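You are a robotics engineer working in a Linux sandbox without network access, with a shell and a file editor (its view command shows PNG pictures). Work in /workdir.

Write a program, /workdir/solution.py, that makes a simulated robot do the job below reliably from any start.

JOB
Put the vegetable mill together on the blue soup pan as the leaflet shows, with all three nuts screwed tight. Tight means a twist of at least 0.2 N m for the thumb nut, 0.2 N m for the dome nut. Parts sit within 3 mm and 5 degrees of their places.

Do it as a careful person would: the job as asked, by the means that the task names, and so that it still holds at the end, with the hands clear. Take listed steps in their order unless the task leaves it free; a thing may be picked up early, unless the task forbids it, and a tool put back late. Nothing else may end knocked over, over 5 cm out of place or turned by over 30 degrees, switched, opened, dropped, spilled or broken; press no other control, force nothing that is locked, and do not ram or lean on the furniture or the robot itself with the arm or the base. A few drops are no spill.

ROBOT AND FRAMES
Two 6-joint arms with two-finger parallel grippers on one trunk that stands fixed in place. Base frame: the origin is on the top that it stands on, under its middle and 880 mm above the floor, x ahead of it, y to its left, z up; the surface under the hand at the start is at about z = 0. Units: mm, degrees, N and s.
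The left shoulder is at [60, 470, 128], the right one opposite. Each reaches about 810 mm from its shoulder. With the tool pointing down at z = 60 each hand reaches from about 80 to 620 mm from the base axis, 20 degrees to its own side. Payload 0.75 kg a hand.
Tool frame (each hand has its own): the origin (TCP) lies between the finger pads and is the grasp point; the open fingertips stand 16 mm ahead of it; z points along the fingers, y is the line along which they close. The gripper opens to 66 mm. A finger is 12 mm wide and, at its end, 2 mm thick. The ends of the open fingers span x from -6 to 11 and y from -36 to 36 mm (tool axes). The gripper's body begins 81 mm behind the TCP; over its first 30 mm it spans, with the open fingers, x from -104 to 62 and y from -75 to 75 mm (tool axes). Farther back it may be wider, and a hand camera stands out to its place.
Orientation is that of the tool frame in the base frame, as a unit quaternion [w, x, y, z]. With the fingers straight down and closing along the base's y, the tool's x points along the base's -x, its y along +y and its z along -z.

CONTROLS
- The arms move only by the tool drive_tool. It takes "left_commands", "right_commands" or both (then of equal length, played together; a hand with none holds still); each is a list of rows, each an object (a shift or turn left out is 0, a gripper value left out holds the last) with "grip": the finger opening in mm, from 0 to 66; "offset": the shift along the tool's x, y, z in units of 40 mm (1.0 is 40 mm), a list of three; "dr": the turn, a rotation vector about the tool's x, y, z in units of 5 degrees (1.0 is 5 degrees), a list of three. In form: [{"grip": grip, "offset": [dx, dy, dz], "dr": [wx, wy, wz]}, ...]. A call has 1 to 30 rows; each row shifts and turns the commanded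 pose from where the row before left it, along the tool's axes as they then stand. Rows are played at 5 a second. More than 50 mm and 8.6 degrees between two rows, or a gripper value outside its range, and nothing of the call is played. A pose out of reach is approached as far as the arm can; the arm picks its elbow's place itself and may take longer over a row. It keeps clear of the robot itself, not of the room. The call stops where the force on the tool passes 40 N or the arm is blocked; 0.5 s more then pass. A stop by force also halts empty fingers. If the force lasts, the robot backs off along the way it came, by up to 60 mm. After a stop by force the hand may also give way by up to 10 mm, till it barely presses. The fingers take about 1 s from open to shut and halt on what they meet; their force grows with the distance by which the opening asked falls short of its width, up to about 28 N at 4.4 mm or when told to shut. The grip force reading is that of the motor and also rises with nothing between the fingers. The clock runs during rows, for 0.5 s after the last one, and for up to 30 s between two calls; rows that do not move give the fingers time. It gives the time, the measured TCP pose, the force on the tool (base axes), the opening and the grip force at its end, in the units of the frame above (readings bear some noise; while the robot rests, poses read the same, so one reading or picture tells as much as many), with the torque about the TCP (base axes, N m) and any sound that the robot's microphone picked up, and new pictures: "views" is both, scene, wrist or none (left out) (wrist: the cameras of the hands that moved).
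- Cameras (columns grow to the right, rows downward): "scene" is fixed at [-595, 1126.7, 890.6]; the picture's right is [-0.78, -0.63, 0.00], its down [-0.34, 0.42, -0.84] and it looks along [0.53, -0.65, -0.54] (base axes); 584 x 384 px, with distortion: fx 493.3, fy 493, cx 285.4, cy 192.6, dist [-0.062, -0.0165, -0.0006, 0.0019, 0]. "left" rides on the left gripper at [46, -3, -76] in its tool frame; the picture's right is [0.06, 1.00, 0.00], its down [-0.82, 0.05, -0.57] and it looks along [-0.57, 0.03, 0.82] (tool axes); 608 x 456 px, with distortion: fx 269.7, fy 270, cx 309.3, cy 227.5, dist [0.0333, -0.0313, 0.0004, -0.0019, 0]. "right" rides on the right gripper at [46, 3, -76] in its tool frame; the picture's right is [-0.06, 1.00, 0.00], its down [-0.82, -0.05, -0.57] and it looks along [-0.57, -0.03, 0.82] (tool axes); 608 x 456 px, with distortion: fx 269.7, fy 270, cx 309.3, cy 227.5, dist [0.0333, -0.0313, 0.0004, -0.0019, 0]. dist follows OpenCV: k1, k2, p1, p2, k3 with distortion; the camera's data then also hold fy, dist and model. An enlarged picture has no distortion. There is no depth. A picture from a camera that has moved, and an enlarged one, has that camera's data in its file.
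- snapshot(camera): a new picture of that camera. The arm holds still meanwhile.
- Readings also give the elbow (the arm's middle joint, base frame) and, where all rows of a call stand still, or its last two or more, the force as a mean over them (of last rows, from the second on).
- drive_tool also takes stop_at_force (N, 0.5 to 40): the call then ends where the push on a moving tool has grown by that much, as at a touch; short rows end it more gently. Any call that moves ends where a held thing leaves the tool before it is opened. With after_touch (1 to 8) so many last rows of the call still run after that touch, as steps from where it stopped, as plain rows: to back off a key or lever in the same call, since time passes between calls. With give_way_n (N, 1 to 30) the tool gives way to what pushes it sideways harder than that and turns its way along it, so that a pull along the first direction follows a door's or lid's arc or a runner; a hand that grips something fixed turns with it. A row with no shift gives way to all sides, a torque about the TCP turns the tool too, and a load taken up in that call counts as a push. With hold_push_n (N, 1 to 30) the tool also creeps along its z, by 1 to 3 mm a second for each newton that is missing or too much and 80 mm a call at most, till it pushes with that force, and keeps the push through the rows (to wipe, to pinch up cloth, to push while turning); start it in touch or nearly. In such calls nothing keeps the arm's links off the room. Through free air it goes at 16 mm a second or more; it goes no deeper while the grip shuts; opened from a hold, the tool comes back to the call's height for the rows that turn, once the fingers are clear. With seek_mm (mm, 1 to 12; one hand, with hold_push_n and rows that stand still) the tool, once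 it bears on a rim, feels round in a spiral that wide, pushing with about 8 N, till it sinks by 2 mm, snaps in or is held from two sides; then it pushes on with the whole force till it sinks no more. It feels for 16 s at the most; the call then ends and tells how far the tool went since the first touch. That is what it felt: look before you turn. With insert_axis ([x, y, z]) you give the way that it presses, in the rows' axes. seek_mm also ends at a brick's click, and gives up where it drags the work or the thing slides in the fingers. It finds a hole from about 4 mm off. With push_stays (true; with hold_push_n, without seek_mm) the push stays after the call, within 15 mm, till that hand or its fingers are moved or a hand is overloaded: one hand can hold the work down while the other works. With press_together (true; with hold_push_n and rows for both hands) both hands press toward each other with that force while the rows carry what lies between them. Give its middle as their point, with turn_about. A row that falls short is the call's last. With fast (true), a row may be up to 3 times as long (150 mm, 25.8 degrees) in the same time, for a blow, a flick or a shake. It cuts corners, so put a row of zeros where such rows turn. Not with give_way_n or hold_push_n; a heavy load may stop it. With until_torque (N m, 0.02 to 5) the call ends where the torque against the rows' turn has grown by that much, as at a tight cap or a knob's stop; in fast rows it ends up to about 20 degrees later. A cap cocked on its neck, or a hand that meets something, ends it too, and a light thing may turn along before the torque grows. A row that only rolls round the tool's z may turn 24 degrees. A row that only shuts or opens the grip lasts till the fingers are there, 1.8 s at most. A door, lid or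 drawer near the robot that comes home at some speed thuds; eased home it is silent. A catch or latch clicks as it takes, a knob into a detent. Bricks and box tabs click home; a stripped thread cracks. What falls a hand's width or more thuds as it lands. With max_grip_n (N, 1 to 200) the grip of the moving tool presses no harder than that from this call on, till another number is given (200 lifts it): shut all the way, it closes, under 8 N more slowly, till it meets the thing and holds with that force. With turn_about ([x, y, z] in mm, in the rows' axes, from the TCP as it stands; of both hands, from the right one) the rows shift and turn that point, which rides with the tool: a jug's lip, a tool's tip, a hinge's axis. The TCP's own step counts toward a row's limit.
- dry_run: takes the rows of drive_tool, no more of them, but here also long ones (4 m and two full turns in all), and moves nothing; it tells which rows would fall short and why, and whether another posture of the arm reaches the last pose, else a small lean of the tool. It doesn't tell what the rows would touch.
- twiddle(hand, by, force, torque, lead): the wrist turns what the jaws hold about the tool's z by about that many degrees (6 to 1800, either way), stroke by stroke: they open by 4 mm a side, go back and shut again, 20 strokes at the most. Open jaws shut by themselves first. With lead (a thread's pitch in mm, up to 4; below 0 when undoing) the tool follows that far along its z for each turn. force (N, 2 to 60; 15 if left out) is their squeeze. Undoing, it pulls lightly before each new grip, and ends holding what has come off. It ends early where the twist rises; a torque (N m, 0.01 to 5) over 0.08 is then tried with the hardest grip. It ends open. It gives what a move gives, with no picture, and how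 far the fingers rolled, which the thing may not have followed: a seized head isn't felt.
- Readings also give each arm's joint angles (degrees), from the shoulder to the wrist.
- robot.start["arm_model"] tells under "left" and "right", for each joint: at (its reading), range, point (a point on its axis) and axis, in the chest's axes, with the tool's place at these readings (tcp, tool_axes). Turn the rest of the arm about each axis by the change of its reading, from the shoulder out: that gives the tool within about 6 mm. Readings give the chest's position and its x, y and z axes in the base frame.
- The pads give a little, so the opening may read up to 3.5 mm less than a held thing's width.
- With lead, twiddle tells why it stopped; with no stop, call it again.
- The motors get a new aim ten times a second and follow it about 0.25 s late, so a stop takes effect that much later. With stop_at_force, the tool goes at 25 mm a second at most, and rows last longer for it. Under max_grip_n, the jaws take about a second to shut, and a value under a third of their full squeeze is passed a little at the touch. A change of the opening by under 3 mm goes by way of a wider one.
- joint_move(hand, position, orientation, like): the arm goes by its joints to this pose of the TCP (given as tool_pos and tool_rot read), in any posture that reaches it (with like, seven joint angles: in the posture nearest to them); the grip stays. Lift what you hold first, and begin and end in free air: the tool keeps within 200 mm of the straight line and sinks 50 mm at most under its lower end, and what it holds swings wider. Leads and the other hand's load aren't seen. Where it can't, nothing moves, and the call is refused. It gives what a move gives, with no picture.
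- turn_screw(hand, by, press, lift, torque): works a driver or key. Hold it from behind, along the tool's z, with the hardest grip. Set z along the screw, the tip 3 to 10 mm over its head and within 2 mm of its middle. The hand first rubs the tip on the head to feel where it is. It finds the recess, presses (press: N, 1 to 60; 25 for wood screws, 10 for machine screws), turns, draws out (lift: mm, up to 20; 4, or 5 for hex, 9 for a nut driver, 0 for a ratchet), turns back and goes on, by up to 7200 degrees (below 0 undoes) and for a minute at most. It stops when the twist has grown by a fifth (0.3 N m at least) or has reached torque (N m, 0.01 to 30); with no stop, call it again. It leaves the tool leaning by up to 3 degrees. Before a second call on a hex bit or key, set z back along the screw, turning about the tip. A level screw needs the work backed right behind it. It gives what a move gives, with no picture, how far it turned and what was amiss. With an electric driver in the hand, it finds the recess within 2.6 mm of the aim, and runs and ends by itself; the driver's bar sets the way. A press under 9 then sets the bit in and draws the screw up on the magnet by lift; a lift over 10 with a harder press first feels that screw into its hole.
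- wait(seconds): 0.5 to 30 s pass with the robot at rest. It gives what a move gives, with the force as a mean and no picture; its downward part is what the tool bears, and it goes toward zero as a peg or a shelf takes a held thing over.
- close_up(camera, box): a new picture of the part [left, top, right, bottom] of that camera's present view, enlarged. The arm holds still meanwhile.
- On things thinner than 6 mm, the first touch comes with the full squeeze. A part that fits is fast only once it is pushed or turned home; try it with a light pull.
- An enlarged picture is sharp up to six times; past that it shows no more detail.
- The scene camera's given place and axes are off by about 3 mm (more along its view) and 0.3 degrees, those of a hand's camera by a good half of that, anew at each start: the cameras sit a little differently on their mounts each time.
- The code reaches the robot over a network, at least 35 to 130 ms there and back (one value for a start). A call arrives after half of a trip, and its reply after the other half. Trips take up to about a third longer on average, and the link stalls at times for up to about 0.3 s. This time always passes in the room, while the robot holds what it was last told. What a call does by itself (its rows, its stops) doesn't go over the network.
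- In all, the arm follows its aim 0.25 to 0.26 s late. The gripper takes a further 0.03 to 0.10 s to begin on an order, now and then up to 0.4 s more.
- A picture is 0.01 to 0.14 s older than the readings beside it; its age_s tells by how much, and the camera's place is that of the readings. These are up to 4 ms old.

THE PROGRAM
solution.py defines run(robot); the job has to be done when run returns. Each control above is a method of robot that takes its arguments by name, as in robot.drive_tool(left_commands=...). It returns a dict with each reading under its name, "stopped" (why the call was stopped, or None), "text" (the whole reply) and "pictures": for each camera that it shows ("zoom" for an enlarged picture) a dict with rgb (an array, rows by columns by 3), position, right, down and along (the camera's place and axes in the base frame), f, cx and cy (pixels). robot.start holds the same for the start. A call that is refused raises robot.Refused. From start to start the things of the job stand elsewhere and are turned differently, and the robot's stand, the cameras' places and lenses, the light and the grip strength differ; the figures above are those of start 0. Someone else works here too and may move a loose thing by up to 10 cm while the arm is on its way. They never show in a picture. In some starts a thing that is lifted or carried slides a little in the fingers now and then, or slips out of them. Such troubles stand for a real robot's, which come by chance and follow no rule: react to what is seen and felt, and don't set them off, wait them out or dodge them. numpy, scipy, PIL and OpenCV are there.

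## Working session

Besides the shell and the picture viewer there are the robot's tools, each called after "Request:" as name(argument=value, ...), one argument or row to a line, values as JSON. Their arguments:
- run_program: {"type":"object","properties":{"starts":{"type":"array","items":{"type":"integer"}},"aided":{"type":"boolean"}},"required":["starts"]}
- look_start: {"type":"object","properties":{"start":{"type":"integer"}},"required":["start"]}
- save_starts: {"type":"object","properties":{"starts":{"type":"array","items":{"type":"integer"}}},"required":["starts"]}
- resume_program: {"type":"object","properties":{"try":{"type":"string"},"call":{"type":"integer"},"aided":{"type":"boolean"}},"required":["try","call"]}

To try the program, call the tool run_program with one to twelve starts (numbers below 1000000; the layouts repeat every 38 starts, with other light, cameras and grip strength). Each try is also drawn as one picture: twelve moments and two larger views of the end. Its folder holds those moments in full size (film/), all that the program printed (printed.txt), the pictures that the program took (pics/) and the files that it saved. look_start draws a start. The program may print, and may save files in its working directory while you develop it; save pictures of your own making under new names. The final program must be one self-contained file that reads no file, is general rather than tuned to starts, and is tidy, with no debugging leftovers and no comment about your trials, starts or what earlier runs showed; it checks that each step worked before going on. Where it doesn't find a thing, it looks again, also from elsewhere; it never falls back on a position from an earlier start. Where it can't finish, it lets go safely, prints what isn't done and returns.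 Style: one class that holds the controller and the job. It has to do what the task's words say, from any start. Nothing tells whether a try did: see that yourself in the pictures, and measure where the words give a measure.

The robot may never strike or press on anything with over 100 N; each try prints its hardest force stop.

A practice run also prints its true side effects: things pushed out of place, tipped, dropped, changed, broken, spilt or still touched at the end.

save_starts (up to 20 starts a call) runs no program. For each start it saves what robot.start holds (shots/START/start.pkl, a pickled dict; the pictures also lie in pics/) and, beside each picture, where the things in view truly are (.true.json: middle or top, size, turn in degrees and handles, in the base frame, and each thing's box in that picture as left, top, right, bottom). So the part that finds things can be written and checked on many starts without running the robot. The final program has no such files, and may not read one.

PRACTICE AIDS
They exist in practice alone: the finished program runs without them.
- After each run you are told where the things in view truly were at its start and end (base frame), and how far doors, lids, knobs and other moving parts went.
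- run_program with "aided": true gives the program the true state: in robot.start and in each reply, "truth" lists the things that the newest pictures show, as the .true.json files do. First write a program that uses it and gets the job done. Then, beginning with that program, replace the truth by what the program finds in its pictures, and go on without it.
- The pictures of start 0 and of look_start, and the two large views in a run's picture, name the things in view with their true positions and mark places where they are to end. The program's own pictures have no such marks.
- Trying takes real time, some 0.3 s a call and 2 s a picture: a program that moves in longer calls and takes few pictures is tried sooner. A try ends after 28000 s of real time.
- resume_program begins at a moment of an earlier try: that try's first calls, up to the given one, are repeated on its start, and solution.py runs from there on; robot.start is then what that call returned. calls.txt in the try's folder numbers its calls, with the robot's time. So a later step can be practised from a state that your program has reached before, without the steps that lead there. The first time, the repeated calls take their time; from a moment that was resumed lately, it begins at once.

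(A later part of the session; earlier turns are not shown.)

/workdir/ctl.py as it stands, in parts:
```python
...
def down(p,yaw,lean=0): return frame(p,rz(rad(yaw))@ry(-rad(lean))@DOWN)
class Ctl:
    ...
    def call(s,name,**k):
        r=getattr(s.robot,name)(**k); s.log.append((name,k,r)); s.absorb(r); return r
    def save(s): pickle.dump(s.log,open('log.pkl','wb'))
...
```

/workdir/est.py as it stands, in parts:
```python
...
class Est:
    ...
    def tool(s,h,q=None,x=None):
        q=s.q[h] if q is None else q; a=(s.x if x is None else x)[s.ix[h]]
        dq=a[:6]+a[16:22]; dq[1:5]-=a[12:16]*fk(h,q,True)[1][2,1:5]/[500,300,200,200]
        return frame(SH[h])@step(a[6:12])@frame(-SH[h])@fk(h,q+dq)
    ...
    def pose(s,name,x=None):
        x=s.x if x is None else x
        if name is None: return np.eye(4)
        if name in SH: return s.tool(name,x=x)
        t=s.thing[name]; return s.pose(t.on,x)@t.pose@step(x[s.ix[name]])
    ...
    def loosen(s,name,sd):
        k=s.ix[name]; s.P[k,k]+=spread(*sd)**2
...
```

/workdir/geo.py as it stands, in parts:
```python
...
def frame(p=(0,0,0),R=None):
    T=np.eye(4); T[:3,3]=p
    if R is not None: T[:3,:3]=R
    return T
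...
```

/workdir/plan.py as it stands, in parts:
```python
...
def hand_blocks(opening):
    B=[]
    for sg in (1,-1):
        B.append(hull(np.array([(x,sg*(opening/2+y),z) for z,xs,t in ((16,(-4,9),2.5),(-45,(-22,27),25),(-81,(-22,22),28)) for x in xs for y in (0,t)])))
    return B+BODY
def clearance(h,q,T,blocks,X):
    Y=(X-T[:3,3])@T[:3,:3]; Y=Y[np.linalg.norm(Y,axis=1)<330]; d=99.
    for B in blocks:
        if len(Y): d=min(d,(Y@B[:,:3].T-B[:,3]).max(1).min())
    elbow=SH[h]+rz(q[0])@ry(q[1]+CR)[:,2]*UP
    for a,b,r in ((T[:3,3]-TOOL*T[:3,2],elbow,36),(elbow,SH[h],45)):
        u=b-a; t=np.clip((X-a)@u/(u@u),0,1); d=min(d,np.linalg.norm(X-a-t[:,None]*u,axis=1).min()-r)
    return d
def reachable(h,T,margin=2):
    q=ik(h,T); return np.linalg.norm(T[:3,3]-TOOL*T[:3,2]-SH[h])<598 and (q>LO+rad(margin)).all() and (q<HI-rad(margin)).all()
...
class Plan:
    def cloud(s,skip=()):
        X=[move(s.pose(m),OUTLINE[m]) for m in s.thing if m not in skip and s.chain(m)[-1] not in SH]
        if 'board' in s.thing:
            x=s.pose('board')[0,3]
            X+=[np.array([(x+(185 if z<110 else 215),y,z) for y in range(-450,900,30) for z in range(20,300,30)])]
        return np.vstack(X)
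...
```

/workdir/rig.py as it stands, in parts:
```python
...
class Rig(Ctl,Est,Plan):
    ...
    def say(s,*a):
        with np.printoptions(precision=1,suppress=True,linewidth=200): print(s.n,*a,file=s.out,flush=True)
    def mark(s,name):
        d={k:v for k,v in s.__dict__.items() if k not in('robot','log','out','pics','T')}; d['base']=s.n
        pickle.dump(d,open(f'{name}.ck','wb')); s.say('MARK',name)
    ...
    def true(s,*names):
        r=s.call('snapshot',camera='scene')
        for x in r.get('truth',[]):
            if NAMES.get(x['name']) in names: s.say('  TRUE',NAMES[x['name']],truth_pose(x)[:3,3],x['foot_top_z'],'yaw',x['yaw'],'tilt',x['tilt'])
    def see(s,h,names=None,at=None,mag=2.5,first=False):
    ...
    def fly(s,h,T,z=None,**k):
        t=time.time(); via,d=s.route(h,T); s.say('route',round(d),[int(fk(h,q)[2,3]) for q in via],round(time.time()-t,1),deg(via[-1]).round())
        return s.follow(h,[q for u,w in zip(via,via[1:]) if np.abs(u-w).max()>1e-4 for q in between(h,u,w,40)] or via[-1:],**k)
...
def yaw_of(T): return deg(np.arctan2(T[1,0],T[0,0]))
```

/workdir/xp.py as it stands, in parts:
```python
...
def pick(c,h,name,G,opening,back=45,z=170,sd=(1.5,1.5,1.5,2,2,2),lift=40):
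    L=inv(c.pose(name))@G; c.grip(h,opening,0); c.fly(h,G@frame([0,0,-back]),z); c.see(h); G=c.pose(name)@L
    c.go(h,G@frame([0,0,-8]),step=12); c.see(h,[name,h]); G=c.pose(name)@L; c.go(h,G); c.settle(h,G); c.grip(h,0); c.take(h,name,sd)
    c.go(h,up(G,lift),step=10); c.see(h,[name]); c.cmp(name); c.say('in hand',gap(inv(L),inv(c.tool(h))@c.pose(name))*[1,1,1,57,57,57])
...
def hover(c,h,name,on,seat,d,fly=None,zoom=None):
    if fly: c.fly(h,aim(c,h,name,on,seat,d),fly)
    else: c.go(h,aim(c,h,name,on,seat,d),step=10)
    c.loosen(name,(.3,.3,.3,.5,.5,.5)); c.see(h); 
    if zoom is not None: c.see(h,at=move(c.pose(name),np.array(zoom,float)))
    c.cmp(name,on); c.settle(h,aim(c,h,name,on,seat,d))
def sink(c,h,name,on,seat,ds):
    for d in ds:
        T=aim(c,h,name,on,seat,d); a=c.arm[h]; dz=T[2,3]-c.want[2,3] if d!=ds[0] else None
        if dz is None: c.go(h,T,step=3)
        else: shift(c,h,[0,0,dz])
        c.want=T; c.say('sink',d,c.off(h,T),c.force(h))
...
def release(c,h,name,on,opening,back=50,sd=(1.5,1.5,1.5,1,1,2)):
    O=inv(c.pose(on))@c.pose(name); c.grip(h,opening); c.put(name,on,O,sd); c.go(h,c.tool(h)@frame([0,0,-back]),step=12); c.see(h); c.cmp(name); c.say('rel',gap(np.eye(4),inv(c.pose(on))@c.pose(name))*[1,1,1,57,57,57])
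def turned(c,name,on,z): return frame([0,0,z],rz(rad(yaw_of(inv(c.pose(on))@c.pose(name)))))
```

Request:
resume_program(
  try="014_start0",
  call=80,
  aided=true,
)

```text
start 0: the program ran to its end; ended at 208 s after 78 calls; force stops 0; side effects: none; picture: runs/017_start0/film.png
truly, at the start (base frame, mm): enamel soup pan middle [360.0, 220.0, 43.0], turned -90.0 degrees; mill bowl middle [313.0, 549.0, 47.0], turned -154.0 degrees; sieve disc middle [288.0, 20.0, 18.0], turned 90.0 degrees; mill paddle middle [432.0, 20.0, 62.0], turned 90.0 degrees; mill spring middle [475.0, -138.0, 29.0], turned 90.0 degrees; cross bar middle [360.0, -83.0, 25.0], turned 0.0 degrees; mill crank middle [88.0, -71.0, 25.0], turned -55.0 degrees; thumb nut middle [428.0, -138.0, 17.0], turned 90.0 degrees; thumb nut middle [380.0, -138.0, 17.0], turned 90.0 degrees; dome nut middle [242.0, -132.0, 19.0], turned -36.0 degrees; mill parts board middle [360.0, -38.0, 13.0], turned -90.0 degrees; switch middle [552.0, -232.0, 22.0], turned to -7.0 degrees (shut -7.0, open 7.0); vegetable mill leaflet middle [322.0, -421.0, 133.0], turned -96.0 degrees; lid middle [669.0, -220.0, 120.0], turned to -0.0 degrees (shut 0.0, open 88.0); switch middle [614.0, 242.0, 20.0], turned to -7.0 degrees (shut -7.0, open 7.0); reamer middle [670.0, 40.0, 171.0], turned to 0.0 degrees (shut 0.0, open 90.0)
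truly, at the end (base frame, mm): enamel soup pan middle [360.0, 220.0, 43.0], turned -90.0 degrees; mill bowl middle [317.0, 220.0, 120.0], turned -92.0 degrees; sieve disc middle [361.0, 218.0, 85.0], turned 89.0 degrees; mill paddle middle [361.0, 218.0, 131.0], turned 58.0 degrees; mill spring middle [189.0, 32.0, 20.0], turned 80.0 degrees; cross bar middle [360.0, -82.0, 25.0], turned 0.0 degrees; mill crank middle [88.0, -71.0, 25.0], turned -55.0 degrees; thumb nut middle [428.0, -137.0, 17.0], turned 90.0 degrees; thumb nut middle [380.0, -137.0, 17.0], turned 90.0 degrees; dome nut middle [242.0, -132.0, 19.0], turned -36.0 degrees; vegetable mill leaflet middle [330.0, -424.0, 133.0], turned -98.0 degrees; mill parts board middle [360.0, -38.0, 13.0], turned -90.0 degrees; second upper bench drawer from the left middle [162.0, 467.0, -126.0], slid to 0.0 (shut 0.0, open 405.0); fourth upper bench drawer from the left middle [163.0, -401.0, -126.0], slid to 0.0 (shut 0.0, open 405.0)
truly, parts that move: switch turns from -7 (shut) to 7 (open) degrees: -7 at the start, -7 to -7 on the way, -7 at the end; lid turns from 0 (shut) to 88 (open) degrees: -0 at the start, -0 to -0 on the way, -0 at the end; switch turns from -7 (shut) to 7 (open) degrees: -7 at the start, -7 to -7 on the way, -7 at the end; reamer turns from 0 (shut) to 90 (open) degrees: 0 at the start, 0 to 0 on the way, 0 at the end; switch turns from -7 (shut) to 7 (open) degrees: -7 at the start, -7 to -7 on the way, -7 at the end; second upper bench drawer from the left slides from 0 (shut) to 405 (open) mm: 0 at the start, 0 to 0 on the way, 0 at the end; fourth upper bench drawer from the left slides from 0 (shut) to 405 (open) mm: 0 at the start, 0 to 0 on the way, 0 at the end; third upper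 bench drawer from the left slides from 0 (shut) to 405 (open) mm: 0 at the start, 0 to 0 on the way, 0 at the end
```

```bash
cd /workdir; d=$(ls -d runs/* | tail -1); echo $d; grep -v "settle\|grip" $d/out.txt
```

```text
runs/017_start0
80 16.561880364115083
81 route 14 [142, 148, 238, 148, 123] 0.1 [-56.  35.  60.  15.  71. -43.]
83 see l [ 0.3 -0.1  1.3] paddle:0.73/1.3 nut1:0.87/0.6 bar:0.81/1.0 nut2:0.90/0.5 board:0.92/2.5 spring:0.41/1.1
85 see l [ 0.   0.1 -0.1] paddle:0.79/1.0 left:0.79/4.2
92 see l [0. 0. 0.] paddle:0.78/0.5
92   cmp paddle true [431.  21.  29.] 90.0 1 est [430.4  22.9  30.6] 90.0 1.2
92 in hand [ 0.5 -0.4  0.2 -0.3 -0.4  0.2]
92 route 5 [99, 224, 314, 256, 256] 0.7 [-38.  -6.  93.  -2.  74.  10.]
94 see l [ 1.  -0.2  0.1] bowl:0.52/2.2 bar:0.82/2.7 paddle:0.71/0.3 disc:0.01/0.1 dome:0.59/3.2 leaflet:0.89/2.9 board:0.73/2.1 nut2:0.90/0.9
94   cmp bowl true [361.3 218.5  73. ] -92.0 0 est [361.3 219.1  73.2] -91.6 0.2
94   cmp paddle true [361. 222. 196.] 58.0 1 est [362.7 221.5 196.1] 58.6 1.5
98 see l [ 0.2  0.1 -0.3] bowl:0.62/0.8 disc:0.03/0.4 paddle:0.75/0.4 dome:0.66/1.9 bar:0.84/1.7 board:0.65/1.0 leaflet:0.83/0.8
98   cmp bowl true [361.3 218.5  73. ] -92.0 0 est [361.2 219.1  73.3] -91.6 0.3
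98   cmp paddle true [362. 218. 139.] 58.0 1 est [363.7 218.7 138.8] 58.1 0.7
103 see l [ 0.2 -0.   0.1] disc:0.15/0.5 paddle:0.78/0.2 bowl:0.59/0.7 dome:0.71/0.9 bar:0.80/1.7 board:0.80/0.9 leaflet:0.83/1.1
104 see l [-0.  0. -0.] disc:0.15/0.4 paddle:0.85/1.1 bowl:0.27/0.7
104   cmp bowl true [361.3 218.5  73. ] -92.0 0 est [361.2 219.2  73.4] -91.6 0.3
104   cmp paddle true [363. 219. 105.] 58.0 1 est [363.8 219.3 105. ] 58.4 0.7
108 MARK p0
109 sink 18 [-0.9 -1.5  1.7 -0.3  0.1 -0.6] [-0.1 -0.7  2.8]
110 sink 15 [-1.2 -1.1  1.4 -0.3  0.2 -0.5] [ 0.5 -1.5  3.4]
111 sink 12 [-0.6 -1.3  2.2 -0.5  0.1 -0.5] [ 0.2 -0.6  3.5]
112 sink 9 [ 0.3 -0.6  0.9 -0.3  0.1 -0.5] [-0.2 -1.3  3. ]
113 sink 6 [ 0.3 -0.2  0.7 -0.3  0.1 -0.5] [ 0.7 -0.2  1.8]
114 sink 3 [ 0.2 -0.3  1.5 -0.3  0.1 -0.4] [ 0.8 -0.9  2.8]
115 sink 0 [ 0.9 -0.9  2.5 -0.5  0.1 -0.4] [-1.3  0.9  6.6]
116 sink -3 [ 2.  -1.7  5.7 -0.8 -0.3 -0.3] [ 0.5 -0.1 14.8]
117 sink -6 [ 2.5 -2.3  8.5 -1.1 -0.5 -0.3] [ 0.1  0.1 15.9]
118   TRUE bowl [361.3 218.5  73. ] [73.0, 167.0] yaw -92.0 tilt 0
118   TRUE disc [361. 218.  76.] [76.0, 94.0] yaw 89.0 tilt 0
118   TRUE paddle [363. 217.  79.] [79.0, 183.0] yaw 58.0 tilt 2
121 see l [ 0.2  0.1 -0.4] paddle:0.73/2.4 bowl:0.80/2.5 disc:0.40/2.2 board:0.62/1.6 bar:0.82/0.3 dome:0.53/0.7
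121   cmp paddle true [361. 218.  81.] 58.0 0 est [361.8 218.6  80.4] 58.0 0.5
121 rel [  0.6   0.6   7.   -0.3  -0.4 148.9]
122   TRUE bowl [361.3 218.5  73. ] [73.0, 167.0] yaw -92.0 tilt 0
122   TRUE paddle [361. 218.  81.] [81.0, 181.0] yaw 58.0 tilt 0
123 see l [0. 0. 0.] paddle:0.77/0.9 bowl:0.90/0.3 disc:0.35/1.7
123 MARK paddle
123 route 14 [190, 190, 260, 260] 0.0 [-46. -29. 111.   1.  99. -44.]
124 route 78 [267, 267, 200, 200] 0.0 [63. 11. 81.  0. 88. 23.]
126 see r [-3.9  8.2 -0.1] bar:0.79/1.0 bowl:0.75/3.0 board:0.60/1.1 dome:0.60/3.2 pan:0.66/4.3 leaflet:0.88/1.5
127 see r [-0.  0.  0.] right:0.79/1.4
127 route 43 [192, 192, 150, 150] 0.0 [56. 14. 87. -2. 80. 73.]
129 see r [-0.1 -0.4 -1.6] bar:0.85/1.1 spring:0.62/1.1 nut1:0.84/1.6 nut2:0.85/1.1 dome:0.60/2.1 board:0.70/1.1 leaflet:0.85/3.0
130 route 8 [146, 168, 258, 168, 93] 0.2 [ 39.  39.  56.  -1.  85. 156.]
132 see r [0.5 0.9 0.5] bar:0.78/1.1 spring:0.32/1.8 nut1:0.79/5.2 board:0.29/3.2
134 see r [ 2.3 -0.4  3.4] spring:0.67/4.0 right:0.77/2.3
142 see r [-0. -0.  0.] spring:0.69/1.1
142   cmp spring true [ 476. -133.   45.] 89.0 1 est [ 475.1 -133.5   44.7] 90.3 1.9
142 in hand [ 2.  -0.9  0.4  1.6  0.1  0.1]
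142 route 6 [80, 80, 52, 52] 0.0 [  76.   36.   70.   -3.   74. -167.]
145 see r [ 1.  -1.4 -2.3] crank:0.74/2.3 spring:0.62/2.2 board:0.67/1.1
145   cmp spring true [192.  30.  13.] 79.0 2 est [191.7  30.2  12.1] 90.5 1.1
150 sink 4 [-1.1  1.4  6.7  1.  -0.1  0.2] [0.7 3.3 3.6]
151 sink 1 [-1.1  1.5  7.1  1.  -0.1  0.1] [0.1 2.4 2.1]
152 sink -2 [-1.4  1.   6.6  1.  -0.1  0.1] [1.5 1.9 3.4]
155 see r [ 0.  -0.3 -0. ] crank:0.78/0.9 spring:0.61/2.1 board:0.56/0.9
155   cmp spring true [189.  32.   0.] 80.0 0 est [189.3  32.6   2. ] 90.4 1.0
155 rel [189.3  32.6   2.    1.   -0.4  89.9]
156   TRUE spring [189.  32.   0.] [0.0, 40.0] yaw 80.0 tilt 0
156 route 28 [89, 89, 261, 261] 0.0 [ 67. -23. 106.  -1.  97.  64.]
158 MARK spring0
```

```bash
cd /workdir; cp runs/017_start0/spring0.ck ck/spring0.pkl; cat > solution.py <<'E'
import sys; sys.path.insert(0,'/workdir')
from xp import *
def run(robot):
    c=Rig(robot,'spring0')
    try: job(c)
    finally: c.save()
def job(c):
    h='left'; D=c.pose('spring')[:3,3]; pick(c,h,'spring',down(D+[0,0,38],-70),36); seat=turned(c,'spring','paddle',25)@frame(R=rz(.5))
    hover(c,h,'spring','paddle',seat,95,fly=1); hover(c,h,'spring','paddle',seat,80); sink(c,h,'spring','paddle',seat,(65,50,30,10,3,0,-3)); c.true('spring')
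    release(c,h,'spring','paddle',36); c.true('spring','paddle'); c.fly(h,down([200,330,260],0)); c.mark('spring')
    h='right'; c.loosen('board',(2,2,0,0,0,.5)); c.fly(h,down([300,-100,170],100)); c.see(h); c.fly(h,down([300,-60,120],0)); c.see(h)
    pick(c,h,'bar',c.pose('bar')@down([0,0,13],0),46)
    seat=frame([175,30,0],rz(rad(90))); hover(c,h,'bar',None,seat,15,fly=1); sink(c,h,'bar',None,seat,(4,1,-2)); release(c,h,'bar',None,46); c.true('bar'); c.fly(h,down([150,-250,260],0))
    h='left'; pick(c,h,'bar',c.pose('bar')@down([0,0,17.5],180),46); seat=frame([0,0,74],rz(np.pi))
    hover(c,h,'bar','bowl',seat,55,fly=1); hover(c,h,'bar','bowl',seat,38); hover(c,h,'bar','bowl',seat,25,zoom=(108,0,0)); c.mark('b0'); sink(c,h,'bar','bowl',seat,(21,18,15,12,9,6,3,0,-3,-6)); c.true('bar','bowl')
    release(c,h,'bar','bowl',46); c.true('bar','bowl','paddle'); c.mark('bar')
E
```

```text
(no output)
```

Request:
resume_program(
  try="017_start0",
  call=158,
  aided=true,
)

```text
start 0: the program ran to its end; ended at 321 s after 96 calls; force stops 0; side effects: none; picture: runs/018_start0/film.png
truly, at the start (base frame, mm): enamel soup pan middle [360.0, 220.0, 43.0], turned -90.0 degrees; mill bowl middle [313.0, 549.0, 47.0], turned -154.0 degrees; sieve disc middle [288.0, 20.0, 18.0], turned 90.0 degrees; mill paddle middle [432.0, 20.0, 62.0], turned 90.0 degrees; mill spring middle [475.0, -138.0, 29.0], turned 90.0 degrees; cross bar middle [360.0, -83.0, 25.0], turned 0.0 degrees; mill crank middle [88.0, -71.0, 25.0], turned -55.0 degrees; thumb nut middle [428.0, -138.0, 17.0], turned 90.0 degrees; thumb nut middle [380.0, -138.0, 17.0], turned 90.0 degrees; dome nut middle [242.0, -132.0, 19.0], turned -36.0 degrees; mill parts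 board middle [360.0, -38.0, 13.0], turned -90.0 degrees; switch middle [552.0, -232.0, 22.0], turned to -7.0 degrees (shut -7.0, open 7.0); vegetable mill leaflet middle [322.0, -421.0, 133.0], turned -96.0 degrees; lid middle [669.0, -220.0, 120.0], turned to -0.0 degrees (shut 0.0, open 88.0); switch middle [614.0, 242.0, 20.0], turned to -7.0 degrees (shut -7.0, open 7.0); reamer middle [670.0, 40.0, 171.0], turned to 0.0 degrees (shut 0.0, open 90.0)
truly, at the end (base frame, mm): enamel soup pan middle [360.0, 220.0, 43.0], turned -90.0 degrees; mill bowl middle [317.0, 220.0, 120.0], turned -92.0 degrees; sieve disc middle [361.0, 219.0, 85.0], turned 89.0 degrees; mill paddle middle [361.0, 219.0, 131.0], turned 57.0 degrees; mill spring middle [360.0, 219.0, 126.0], turned 114.0 degrees; cross bar middle [361.0, 219.0, 151.0], turned 88.0 degrees; mill crank middle [88.0, -71.0, 25.0], turned -55.0 degrees; thumb nut middle [428.0, -137.0, 17.0], turned 90.0 degrees; thumb nut middle [380.0, -137.0, 17.0], turned 90.0 degrees; dome nut middle [242.0, -132.0, 19.0], turned -36.0 degrees; vegetable mill leaflet middle [330.0, -424.0, 133.0], turned -98.0 degrees; switch middle [614.0, 242.0, 20.0], turned to -7.0 degrees (shut -7.0, open 7.0); mill parts board middle [360.0, -38.0, 13.0], turned -90.0 degrees; raclette pan middle [644.0, 314.0, 47.0], turned -90.0 degrees; reamer middle [670.0, 40.0, 171.0], turned to 0.0 degrees (shut 0.0, open 90.0); citrus press middle [641.0, 40.0, 108.0], turned -90.0 degrees
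truly, parts that move: switch turns from -7 (shut) to 7 (open) degrees: -7 at the start, -7 to -7 on the way, -7 at the end; lid turns from 0 (shut) to 88 (open) degrees: -0 at the start, -0 to -0 on the way, -0 at the end; switch turns from -7 (shut) to 7 (open) degrees: -7 at the start, -7 to -7 on the way, -7 at the end; reamer turns from 0 (shut) to 90 (open) degrees: 0 at the start, 0 to 0 on the way, 0 at the end; switch turns from -7 (shut) to 7 (open) degrees: -7 at the start, -7 to -7 on the way, -7 at the end; second upper bench drawer from the left slides from 0 (shut) to 405 (open) mm: 0 at the start, 0 to 0 on the way, 0 at the end; fourth upper bench drawer from the left slides from 0 (shut) to 405 (open) mm: 0 at the start, 0 to 0 on the way, 0 at the end; third upper bench drawer from the left slides from 0 (shut) to 405 (open) mm: 0 at the start, 0 to 0 on the way, 0 at the end
```

```bash
cd /workdir; d=$(ls -d runs/* | tail -1); echo $d; grep -v "settle\|grip\|route" $d/out.txt | cut -c1-130
```

```text
runs/018_start0
161 see l [-0.2 -0.4 -0.3] board:0.64/1.2 dome:0.59/2.7 spring:0.70/3.2 bar:0.76/0.5 leaflet:0.11/0.4 crank:0.59/1.3
163 see l [-0.4 -0.1  0.6] spring:0.67/1.4 left:0.79/3.2
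167 see l [-0.  0. -0.] spring:0.67/2.9
167   cmp spring true [189.  31.  41.] 80.0 0 est [189.8  29.7  39.5] 90.6 4.2
167 in hand [-1.5 -0.7  1.2 -1.7  4.8  0.4]
169 see l [0.1 0.2 0.2] bowl:0.74/0.6 paddle:0.74/2.0 disc:0.65/3.4 spring:0.69/2.4 board:0.64/0.9 dome:0.52/1.9
169   cmp paddle true [361. 218.  81.] 58.0 0 est [361.9 218.7  80.9] 57.9 0.4
169   cmp spring true [362. 222. 202.] 108.0 4 est [363.1 222.6 200.7] 119.8 1.7
174 see l [0.  0.3 0.2] bowl:0.76/1.1 paddle:0.76/1.0 disc:0.63/1.8 spring:0.72/1.5 board:0.56/1.2
174   cmp paddle true [361. 218.  81.] 58.0 0 est [361.8 218.7  81. ] 57.9 0.4
174   cmp spring true [361. 218. 185.] 107.0 5 est [361.7 217.8 184.1] 118.9 1.0
176 sink 65 [ 0.4 -0.4  0.5  0.1  0.2  0.1] [ 1.5 -1.1  3.2]
177 sink 50 [ 0.3 -0.1 -0.1  0.2  0.3  0.2] [ 1.8 -1.4  3.2]
178 sink 30 [-0.4  0.   0.6  0.1  0.1  0.2] [ 1.8 -1.7  3.2]
179 sink 10 [-0.2 -0.   2.   0.1  0.1  0.3] [ 0.6 -1.4  3.8]
180 sink 3 [-0.9  0.1  1.2  0.1 -0.   0.3] [ 2.  -1.9  4.1]
181 sink 0 [-1.3  0.7  1.8  0.   0.1  0.3] [ 1.6 -1.3  3.8]
182 sink -3 [-1.6  0.3  1.9  0.1 -0.   0.3] [ 0.7 -1.4  3.7]
183   TRUE spring [361. 219. 106.] [106.0, 148.0] yaw 113.0 tilt 3
186 see l [ 0.4 -0.5  0. ] paddle:0.78/1.6 bowl:0.79/5.1 disc:0.63/2.5 spring:0.72/2.6 board:0.59/1.3
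186   cmp spring true [360. 219. 106.] 114.0 0 est [360.7 217.8 102.5] 119.5 1.9
186 rel [-1.3  0.2 21.5  0.6  1.6 61.3]
187   TRUE paddle [361. 219.  81.] [81.0, 181.0] yaw 58.0 tilt 0
187   TRUE spring [360. 219. 106.] [106.0, 146.0] yaw 114.0 tilt 0
188 MARK spring
190 see r [-0.9 -1.1 -0.9] bar:0.77/1.3 bowl:0.46/3.3 dome:0.62/2.1 crank:0.55/2.3 nut2:0.87/2.6 board:0.58/0.9 nut1:0.87/1.9 pan:
192 see r [-0.1  0.3 -0.6] bar:0.68/0.6 dome:0.55/1.2 board:0.70/3.6 nut1:0.85/1.3
195 see r [-0.3  0.  -0.1] bar:0.72/0.7 nut1:0.87/0.6 board:0.65/1.4
197 see r [ 0.  -0.1  0.2] bar:0.68/0.7 right:0.79/1.2
201 see r [ 0.  0. -0.] bar:0.75/1.0
201   cmp bar true [360. -84.  59.] 0.0 1 est [359.8 -83.8  60.3] -0.0 1.2
201 in hand [ 0.7 -0.   4.1 -0.5 -0.3  0. ]
203 see r [-2.  -0.  -0.2] bar:0.82/1.2 board:0.56/2.1
203   cmp bar true [177.  32.  18.] 90.0 1 est [175.1  32.4  19.6] 89.9 1.1
205 sink 4 [-0.  -1.6  2.3 -0.3 -0.2  0.3] [-0.2 -2.3  7.9]
206 sink 1 [-0.1 -1.6  5.3 -0.3 -0.2  0.4] [-0.2 -5.5 14.4]
207 sink -2 [-0.  -1.5  8.3 -0.3 -0.2  0.5] [-0.5 -2.5 19.6]
210 see r [-0.9 -0.5  1.2] bar:0.85/3.7 board:0.63/1.2 pan:0.93/2.9
210   cmp bar true [179.  28.   0.] 91.0 0 est [177.5  28.    2.1] 90.8 0.9
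210 rel [177.5  28.    2.1   0.8   0.7  90.3]
211   TRUE bar [179.  28.   0.] [0.0, 8.0] yaw 91.0 tilt 0
215 see l [-0.8 -0.   0.3] bar:0.83/2.8 dome:0.56/2.6 board:0.60/2.3 leaflet:0.11/1.0
217 see l [-0.4 -0.1  0.4] bar:0.83/1.5 left:0.78/2.2
225 see l [-0.  0. -0.] bar:0.86/1.1
225   cmp bar true [180.  31.  35.] 91.0 1 est [179.4  31.2  36.7] 91.1 0.8
225 in hand [ 0.9 -0.1 -0.7 -0.3 -0.3 -0. ]
227 see l [ 0.2 -0.6  0.1] bowl:0.66/1.6 bar:0.82/0.3 nut1:0.83/1.8 disc:0.62/5.2 leaflet:0.34/2.5 paddle:0.88/4.8 board:0.86/0.8
227   cmp bowl true [361.3 218.5  73. ] -92.0 0 est [361.4 219.1  73.7] -91.9 0.2
227   cmp bar true [362. 220. 203.] 88.0 1 est [362.4 219.5 203.7] 88.4 0.3
230 see l [0.  0.1 0.2] bowl:0.65/1.3 bar:0.81/0.4 nut1:0.82/2.5 disc:0.54/3.1 leaflet:0.28/1.9 paddle:0.89/2.7 board:0.89/0.2
230   cmp bowl true [361.3 218.5  73. ] -92.0 0 est [361.5 219.   73.7] -91.9 0.2
230   cmp bar true [362. 221. 185.] 88.0 1 est [362.8 221.4 186. ] 88.1 0.1
234 see l [0.  0.1 0. ] bowl:0.64/0.8 bar:0.84/0.2 nut1:0.84/1.8 disc:0.57/2.5 paddle:0.81/2.4 leaflet:0.25/1.8 board:0.87/0.6
235 see l [-0.1  0.2  0.2] disc:0.68/2.6 bowl:0.50/2.3 bar:0.91/1.2 paddle:0.79/2.5
235   cmp bowl true [361.3 218.5  73. ] -92.0 0 est [361.5 219.   73.7] -91.9 0.2
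235   cmp bar true [362. 219. 174.] 88.0 1 est [362.7 218.9 174.7] 88.0 0.2
239 MARK b0
240 sink 21 [ 0.4  0.   1.2 -0.2 -0.2 -0. ] [ 1.4 -0.6  3.8]
241 sink 18 [ 0.9 -0.3  1.8 -0.3 -0.1 -0. ] [ 0.6 -0.8  3.8]
242 sink 15 [ 0.2 -0.4  1.5 -0.3  0.  -0.1] [ 1.5 -0.5  2.9]
243 sink 12 [ 0.5 -0.7  1.6 -0.3 -0.1 -0.1] [ 0.4 -0.9  3.3]
244 sink 9 [ 0.1 -0.3  1.7 -0.3 -0.1 -0.1] [ 1.  -1.4  3.1]
245 sink 6 [ 0.5 -0.8  1.7 -0.3 -0.1 -0.1] [ 0.5 -1.6  3.2]
246 sink 3 [ 0.5 -0.8  2.  -0.4 -0.  -0.1] [-0.6  0.1  5.1]
247 sink 0 [ 0.5 -0.8  2.9 -0.4 -0.  -0.1] [ 0.1 -1.2  4.3]
248 sink -3 [ 0.4 -0.8  2.5 -0.5 -0.1 -0. ] [ 2.1 -1.4 11.9]
249 sink -6 [ 0.5 -0.8  5.3 -0.5 -0.1 -0. ] [ 2.7 -1.9 17.1]
250   TRUE bowl [361.3 218.5  73. ] [73.0, 167.0] yaw -92.0 tilt 0
250   TRUE bar [362. 219. 147.] [147.0, 155.0] yaw 88.0 tilt 0
253 see l [ 0.2  0.1 -0.1] bowl:0.62/0.9 paddle:0.75/2.8 dome:0.57/2.1 nut2:0.81/0.7 nut1:0.82/0.4 bar:0.87/1.0 disc:0.52/4.1 leaf
253   cmp bar true [361. 219. 147.] 88.0 0 est [361.9 217.5 145.9] 87.9 0.9
253 rel [  1.7   0.7  72.2  -1.   -0.6 178.9]
254   TRUE bowl [361.3 218.5  73. ] [73.0, 167.0] yaw -92.0 tilt 0
254   TRUE paddle [361. 219.  81.] [81.0, 181.0] yaw 57.0 tilt 0
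254   TRUE bar [361. 219. 147.] [147.0, 155.0] yaw 88.0 tilt 0
254 MARK bar
```

```bash
cd /workdir; cp runs/018_start0/bar.ck ck/bar.pkl; cat >> xp.py <<'E'
def best(c,h,name,z,opening,yaws=range(-180,180,10)):
    D=c.pose(name)[:3,3]; X=c.cloud([name])
    return max((G for G in (down(D+[0,0,z],y) for y in yaws) if reachable(h,G)),key=lambda G:min(25,clearance(h,ik(h,G),G,hand_blocks(opening),X))-abs(ik(h,G)[5]))
def brief(r): return ' | '.join(l for l in r['text'].split('\n') if not l.startswith(('left_','right_','chest','clock')))[:500]
E
cat > solution.py <<'E'
import sys; sys.path.insert(0,'/workdir')
from xp import *
def run(robot):
    c=Rig(robot,'bar')
    try: job(c)
    finally: c.save()
def job(c):
    c.fly('left',down([200,330,260],0)); h='right'
    for n,p in (('nut1',(190,60,0)),('nut2',(190,0,0)),('dome',(130,60,0))):
        pick(c,h,n,best(c,h,n,21,44),44); seat=frame(p)@turned(c,n,None,0)@frame(R=rz(rad(75-yaw_of(c.tool(h)@DOWN))))
        hover(c,h,n,None,seat,12,fly=1); sink(c,h,n,None,seat,(3,0,-3)); release(c,h,n,None,44)
    n='crank'; pick(c,h,n,c.pose(n)@down([20,0,18],180),40); seat=frame((110,140,0),rz(rad(-60)))
    hover(c,h,n,None,seat,12,fly=1); sink(c,h,n,None,seat,(3,0,-3)); release(c,h,n,None,44)
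    c.fly(h,down([150,-250,260],0)); h='left'
    n='nut1'; pick(c,h,n,best(c,h,n,21,44),44); seat=frame([-108,0,94])@turned(c,n,'bowl',0)@frame(R=rz(rad(-30-yaw_of(c.tool(h)@DOWN))))
    hover(c,h,n,'bowl',seat,30,fly=1); hover(c,h,n,'bowl',seat,10,zoom=(0,0,0)); c.mark('n0'); sink(c,h,n,'bowl',seat,(3,0,-3,-6)); c.true('nut')
    for i in range(3):
        r=c.call('twiddle',hand=h,by=720,lead=1.25,torque=.3); c.say(brief(r),c.tool(h)[:3,3],deg(c.q[h][5]),r['clock']); c.true('nut','bowl')
E
```

```text
(no output)
```

Request:
resume_program(
  try="018_start0",
  call=254,
  aided=true,
)

```text
start 0: the program crashed; ended at 339 s after 12 calls; force stops 0; side effects: mill nut0 is still touched; picture: runs/019_start0/film.png
truly, at the start (base frame, mm): enamel soup pan middle [360.0, 220.0, 43.0], turned -90.0 degrees; mill bowl middle [313.0, 549.0, 47.0], turned -154.0 degrees; sieve disc middle [288.0, 20.0, 18.0], turned 90.0 degrees; mill paddle middle [432.0, 20.0, 62.0], turned 90.0 degrees; mill spring middle [475.0, -138.0, 29.0], turned 90.0 degrees; cross bar middle [360.0, -83.0, 25.0], turned 0.0 degrees; mill crank middle [88.0, -71.0, 25.0], turned -55.0 degrees; thumb nut middle [428.0, -138.0, 17.0], turned 90.0 degrees; thumb nut middle [380.0, -138.0, 17.0], turned 90.0 degrees; dome nut middle [242.0, -132.0, 19.0], turned -36.0 degrees; mill parts board middle [360.0, -38.0, 13.0], turned -90.0 degrees; switch middle [552.0, -232.0, 22.0], turned to -7.0 degrees (shut -7.0, open 7.0); vegetable mill leaflet middle [322.0, -421.0, 133.0], turned -96.0 degrees; lid middle [669.0, -220.0, 120.0], turned to -0.0 degrees (shut 0.0, open 88.0); switch middle [614.0, 242.0, 20.0], turned to -7.0 degrees (shut -7.0, open 7.0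); reamer middle [670.0, 40.0, 171.0], turned to 0.0 degrees (shut 0.0, open 90.0)
truly, at the end (base frame, mm): enamel soup pan middle [360.0, 220.0, 43.0], turned -90.0 degrees; mill bowl middle [317.0, 220.0, 120.0], turned -92.0 degrees; sieve disc middle [361.0, 219.0, 85.0], turned 89.0 degrees; mill paddle middle [361.0, 219.0, 131.0], turned 57.0 degrees; mill spring middle [360.0, 219.0, 126.0], turned 114.0 degrees; cross bar middle [361.0, 219.0, 151.0], turned 88.0 degrees; mill crank middle [88.0, -71.0, 25.0], turned -55.0 degrees; thumb nut middle [430.0, -137.0, 51.0], turned 89.0 degrees; thumb nut middle [380.0, -137.0, 17.0], turned 90.0 degrees; dome nut middle [242.0, -132.0, 19.0], turned -36.0 degrees; mill parts board middle [360.0, -38.0, 13.0], turned -90.0 degrees; switch middle [552.0, -232.0, 22.0], turned to -7.0 degrees (shut -7.0, open 7.0); egg cooker middle [664.0, -220.0, 37.0], turned -90.0 degrees; lid middle [669.0, -220.0, 120.0], turned to -0.0 degrees (shut 0.0, open 88.0); citrus press middle [641.0, 40.0, 108.0], turned -90.0 degrees; vegetable mill leaflet middle [330.0, -424.0, 133.0], turned -98.0 degrees
truly, parts that move: switch turns from -7 (shut) to 7 (open) degrees: -7 at the start, -7 to -7 on the way, -7 at the end; lid turns from 0 (shut) to 88 (open) degrees: -0 at the start, -0 to -0 on the way, -0 at the end; switch turns from -7 (shut) to 7 (open) degrees: -7 at the start, -7 to -7 on the way, -7 at the end; reamer turns from 0 (shut) to 90 (open) degrees: 0 at the start, 0 to 0 on the way, 0 at the end; second upper bench drawer from the left slides from 0 (shut) to 405 (open) mm: 0 at the start, 0 to 0 on the way, 0 at the end; fourth upper bench drawer from the left slides from 0 (shut) to 405 (open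) mm: 0 at the start, 0 to 0 on the way, 0 at the end; third upper bench drawer from the left slides from 0 (shut) to 405 (open) mm: 0 at the start, 0 to 0 on the way, 0 at the end; third lower bench drawer from the left slides from 0 (shut) to 405 (open) mm: -0 at the start, -0 to -0 on the way, -0 at the end
Traceback (most recent call last):
  File "solution.py", line 5, in run
    try: job(c)
         ~~~^^^
  File "solution.py", line 10, in job
    pick(c,h,n,best(c,h,n,21,44),44); seat=frame(p)@turned(c,n,None,0)@frame(R=rz(rad(75-yaw_of(c.tool(h)@DOWN))))
                                                                                                ~~~~~~~~~^~~~~
ValueError: matmul: Input operand 1 has a mismatch in its core dimension 0, with gufunc signature (n?,k),(k,m?)->(n?,m?) (size 3 is different from 4)
```

```bash
cd /workdir; d=$(ls -d runs/* | tail -1); echo $d; grep -v "settle\|route\|see " $d/out.txt | grep "hand\|MARK" | cut -c1-130; sed -n '/MARK n0/,$p' $d/out.txt
```

```text
runs/019_start0
266 in hand [ 0.3 -0.5  0.8 -0.2 -0.3 -0.2]
```

```bash
cd /workdir; sed -i 's/c.tool(h)@DOWN/c.tool(h)[:3,:3]@DOWN/g' solution.py
```

```text
(no output)
```

Request:
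resume_program(
  try="018_start0",
  call=254,
  aided=true,
)

```text
start 0: the program ran to its end; ended at 478 s after 127 calls; force stops 1, the hardest at 42 N; side effects: none; picture: runs/020_start0/film.png
truly, at the start (base frame, mm): enamel soup pan middle [360.0, 220.0, 43.0], turned -90.0 degrees; mill bowl middle [313.0, 549.0, 47.0], turned -154.0 degrees; sieve disc middle [288.0, 20.0, 18.0], turned 90.0 degrees; mill paddle middle [432.0, 20.0, 62.0], turned 90.0 degrees; mill spring middle [475.0, -138.0, 29.0], turned 90.0 degrees; cross bar middle [360.0, -83.0, 25.0], turned 0.0 degrees; mill crank middle [88.0, -71.0, 25.0], turned -55.0 degrees; thumb nut middle [428.0, -138.0, 17.0], turned 90.0 degrees; thumb nut middle [380.0, -138.0, 17.0], turned 90.0 degrees; dome nut middle [242.0, -132.0, 19.0], turned -36.0 degrees; mill parts board middle [360.0, -38.0, 13.0], turned -90.0 degrees; switch middle [552.0, -232.0, 22.0], turned to -7.0 degrees (shut -7.0, open 7.0); vegetable mill leaflet middle [322.0, -421.0, 133.0], turned -96.0 degrees; lid middle [669.0, -220.0, 120.0], turned to -0.0 degrees (shut 0.0, open 88.0); switch middle [614.0, 242.0, 20.0], turned to -7.0 degrees (shut -7.0, open 7.0); reamer middle [670.0, 40.0, 171.0], turned to 0.0 degrees (shut 0.0, open 90.0)
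truly, at the end (base frame, mm): enamel soup pan middle [360.0, 220.0, 43.0], turned -90.0 degrees; mill bowl middle [317.0, 220.0, 120.0], turned -92.0 degrees; sieve disc middle [361.0, 219.0, 85.0], turned 89.0 degrees; mill paddle middle [361.0, 219.0, 131.0], turned 57.0 degrees; mill spring middle [360.0, 219.0, 126.0], turned 114.0 degrees; cross bar middle [361.0, 219.0, 151.0], turned 88.0 degrees; mill crank middle [88.0, -71.0, 25.0], turned -55.0 degrees; thumb nut middle [208.0, 121.0, 8.0], turned 138.0 degrees; thumb nut middle [188.0, 2.0, 8.0], turned 76.0 degrees; dome nut middle [136.0, 44.0, 10.0], turned 63.0 degrees; switch middle [614.0, 242.0, 20.0], turned to -7.0 degrees (shut -7.0, open 7.0); raclette pan middle [644.0, 314.0, 47.0], turned -90.0 degrees; vegetable mill leaflet middle [330.0, -424.0, 133.0], turned -98.0 degrees; raclette pan middle [644.0, 426.0, 47.0], turned -90.0 degrees; raclette grill middle [690.0, 370.0, 59.0], turned -90.0 degrees; second upper bench drawer from the left middle [162.0, 467.0, -126.0], slid to 0.0 (shut 0.0, open 405.0)
truly, parts that move: switch turns from -7 (shut) to 7 (open) degrees: -7 at the start, -7 to -7 on the way, -7 at the end; lid turns from 0 (shut) to 88 (open) degrees: -0 at the start, -0 to -0 on the way, -0 at the end; switch turns from -7 (shut) to 7 (open) degrees: -7 at the start, -7 to -7 on the way, -7 at the end; reamer turns from 0 (shut) to 90 (open) degrees: 0 at the start, 0 to 0 on the way, 0 at the end; switch turns from -7 (shut) to 7 (open) degrees: -7 at the start, -7 to -7 on the way, -7 at the end; second upper bench drawer from the left slides from 0 (shut) to 405 (open) mm: 0 at the start, 0 to 0 on the way, 0 at the end; fourth upper bench drawer from the left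 slides from 0 (shut) to 405 (open) mm: 0 at the start, 0 to 0 on the way, 0 at the end; third upper bench drawer from the left slides from 0 (shut) to 405 (open) mm: 0 at the start, 0 to 0 on the way, 0 at the end
```

```bash
cd /workdir; d=$(ls -d runs/* | tail -1); echo $d; grep -v "settle\|route\|see " $d/out.txt | grep "hand\|MARK" | cut -c1-130; sed -n '/MARK n0/,$p' $d/out.txt
```

```text
runs/020_start0
268 in hand [-0.1 -0.  -1.4 -0.1 -0.3  0.1]
289 in hand [-0.5 -0.2  2.2 -0.2  0.2  0.8]
314 in hand [ 0.5 -0.2 -1.1  0.5 -2.7  0. ]
329 STOP None ["right hand out of reach, approached as far as the arm can: row 2 (row 2: the arm would meet the robot's body; shor
331 STOP None ["right hand out of reach, approached as far as the arm can: row 1 (row 1: the arm would meet the robot's body; shor
332 STOP None ["right hand out of reach, approached as far as the arm can: row 1 (row 1: the arm would meet the robot's body; shor
333 STOP None ["right hand out of reach, approached as far as the arm can: row 1 (row 1: the arm would meet the robot's body; shor
334 STOP None ["right hand out of reach, approached as far as the arm can: row 1 (row 1: the arm would meet the robot's body; shor
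335 STOP None ["right hand out of reach, approached as far as the arm can: row 1 (row 1: the arm would meet the robot's body; shor
338 in hand [ -1.2  -0.3 -35.1   0.1   1.3   0.1]
360 in hand [-0.1 -0.7  1.3 -0.   0.1 -0.3]
370 MARK n0
370 MARK n0
371 sink 3 [ 0.4  0.2 -1.3 -0.   0.1  0.1] [1.8 0.2 4.1]
372 sink 0 [ 0.2  0.6 -0.9 -0.   0.2  0.2] [ 1.3 -0.8  3.6]
373 sink -3 [-0.2  1.  -0.9 -0.   0.2  0.2] [2.8 0.  4.5]
374 sink -6 [-0.3  1.   1.3 -0.   0.2  0.2] [ 1.8 -1.3 15.7]
375   TRUE nut [208. 121.   0.] [0.0, 16.0] yaw 138.0 tilt 0
375   TRUE nut [188.   2.   0.] [0.0, 16.0] yaw 76.0 tilt 0
376 stops so far: 1, the hardest at 42 N | fingers rolled: 0.0 | strokes: 0 | stopped: the jaws are shut, and hold nothing [363.4 328.4 182.6] 5.592855379724441 473.7
377   TRUE bowl [361.3 218.5  73. ] [73.0, 167.0] yaw -92.0 tilt 0
377   TRUE nut [208. 121.   0.] [0.0, 16.0] yaw 138.0 tilt 0
377   TRUE nut [188.   2.   0.] [0.0, 16.0] yaw 76.0 tilt 0
378 stops so far: 1, the hardest at 42 N | fingers rolled: 0.0 | strokes: 0 | stopped: the jaws are shut, and hold nothing [363.5 328.3 182.7] 5.585428236318888 475.9
379   TRUE bowl [361.3 218.5  73. ] [73.0, 167.0] yaw -92.0 tilt 0
379   TRUE nut [208. 121.   0.] [0.0, 16.0] yaw 138.0 tilt 0
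379   TRUE nut [188.   2.   0.] [0.0, 16.0] yaw 76.0 tilt 0
380 stops so far: 1, the hardest at 42 N | fingers rolled: 0.0 | strokes: 0 | stopped: the jaws are shut, and hold nothing [363.5 328.2 182.8] 5.5707656776057535 478.1
381   TRUE bowl [361.3 218.5  73. ] [73.0, 167.0] yaw -92.0 tilt 0
381   TRUE nut [208. 121.   0.] [0.0, 16.0] yaw 138.0 tilt 0
381   TRUE nut [188.   2.   0.] [0.0, 16.0] yaw 76.0 tilt 0
```

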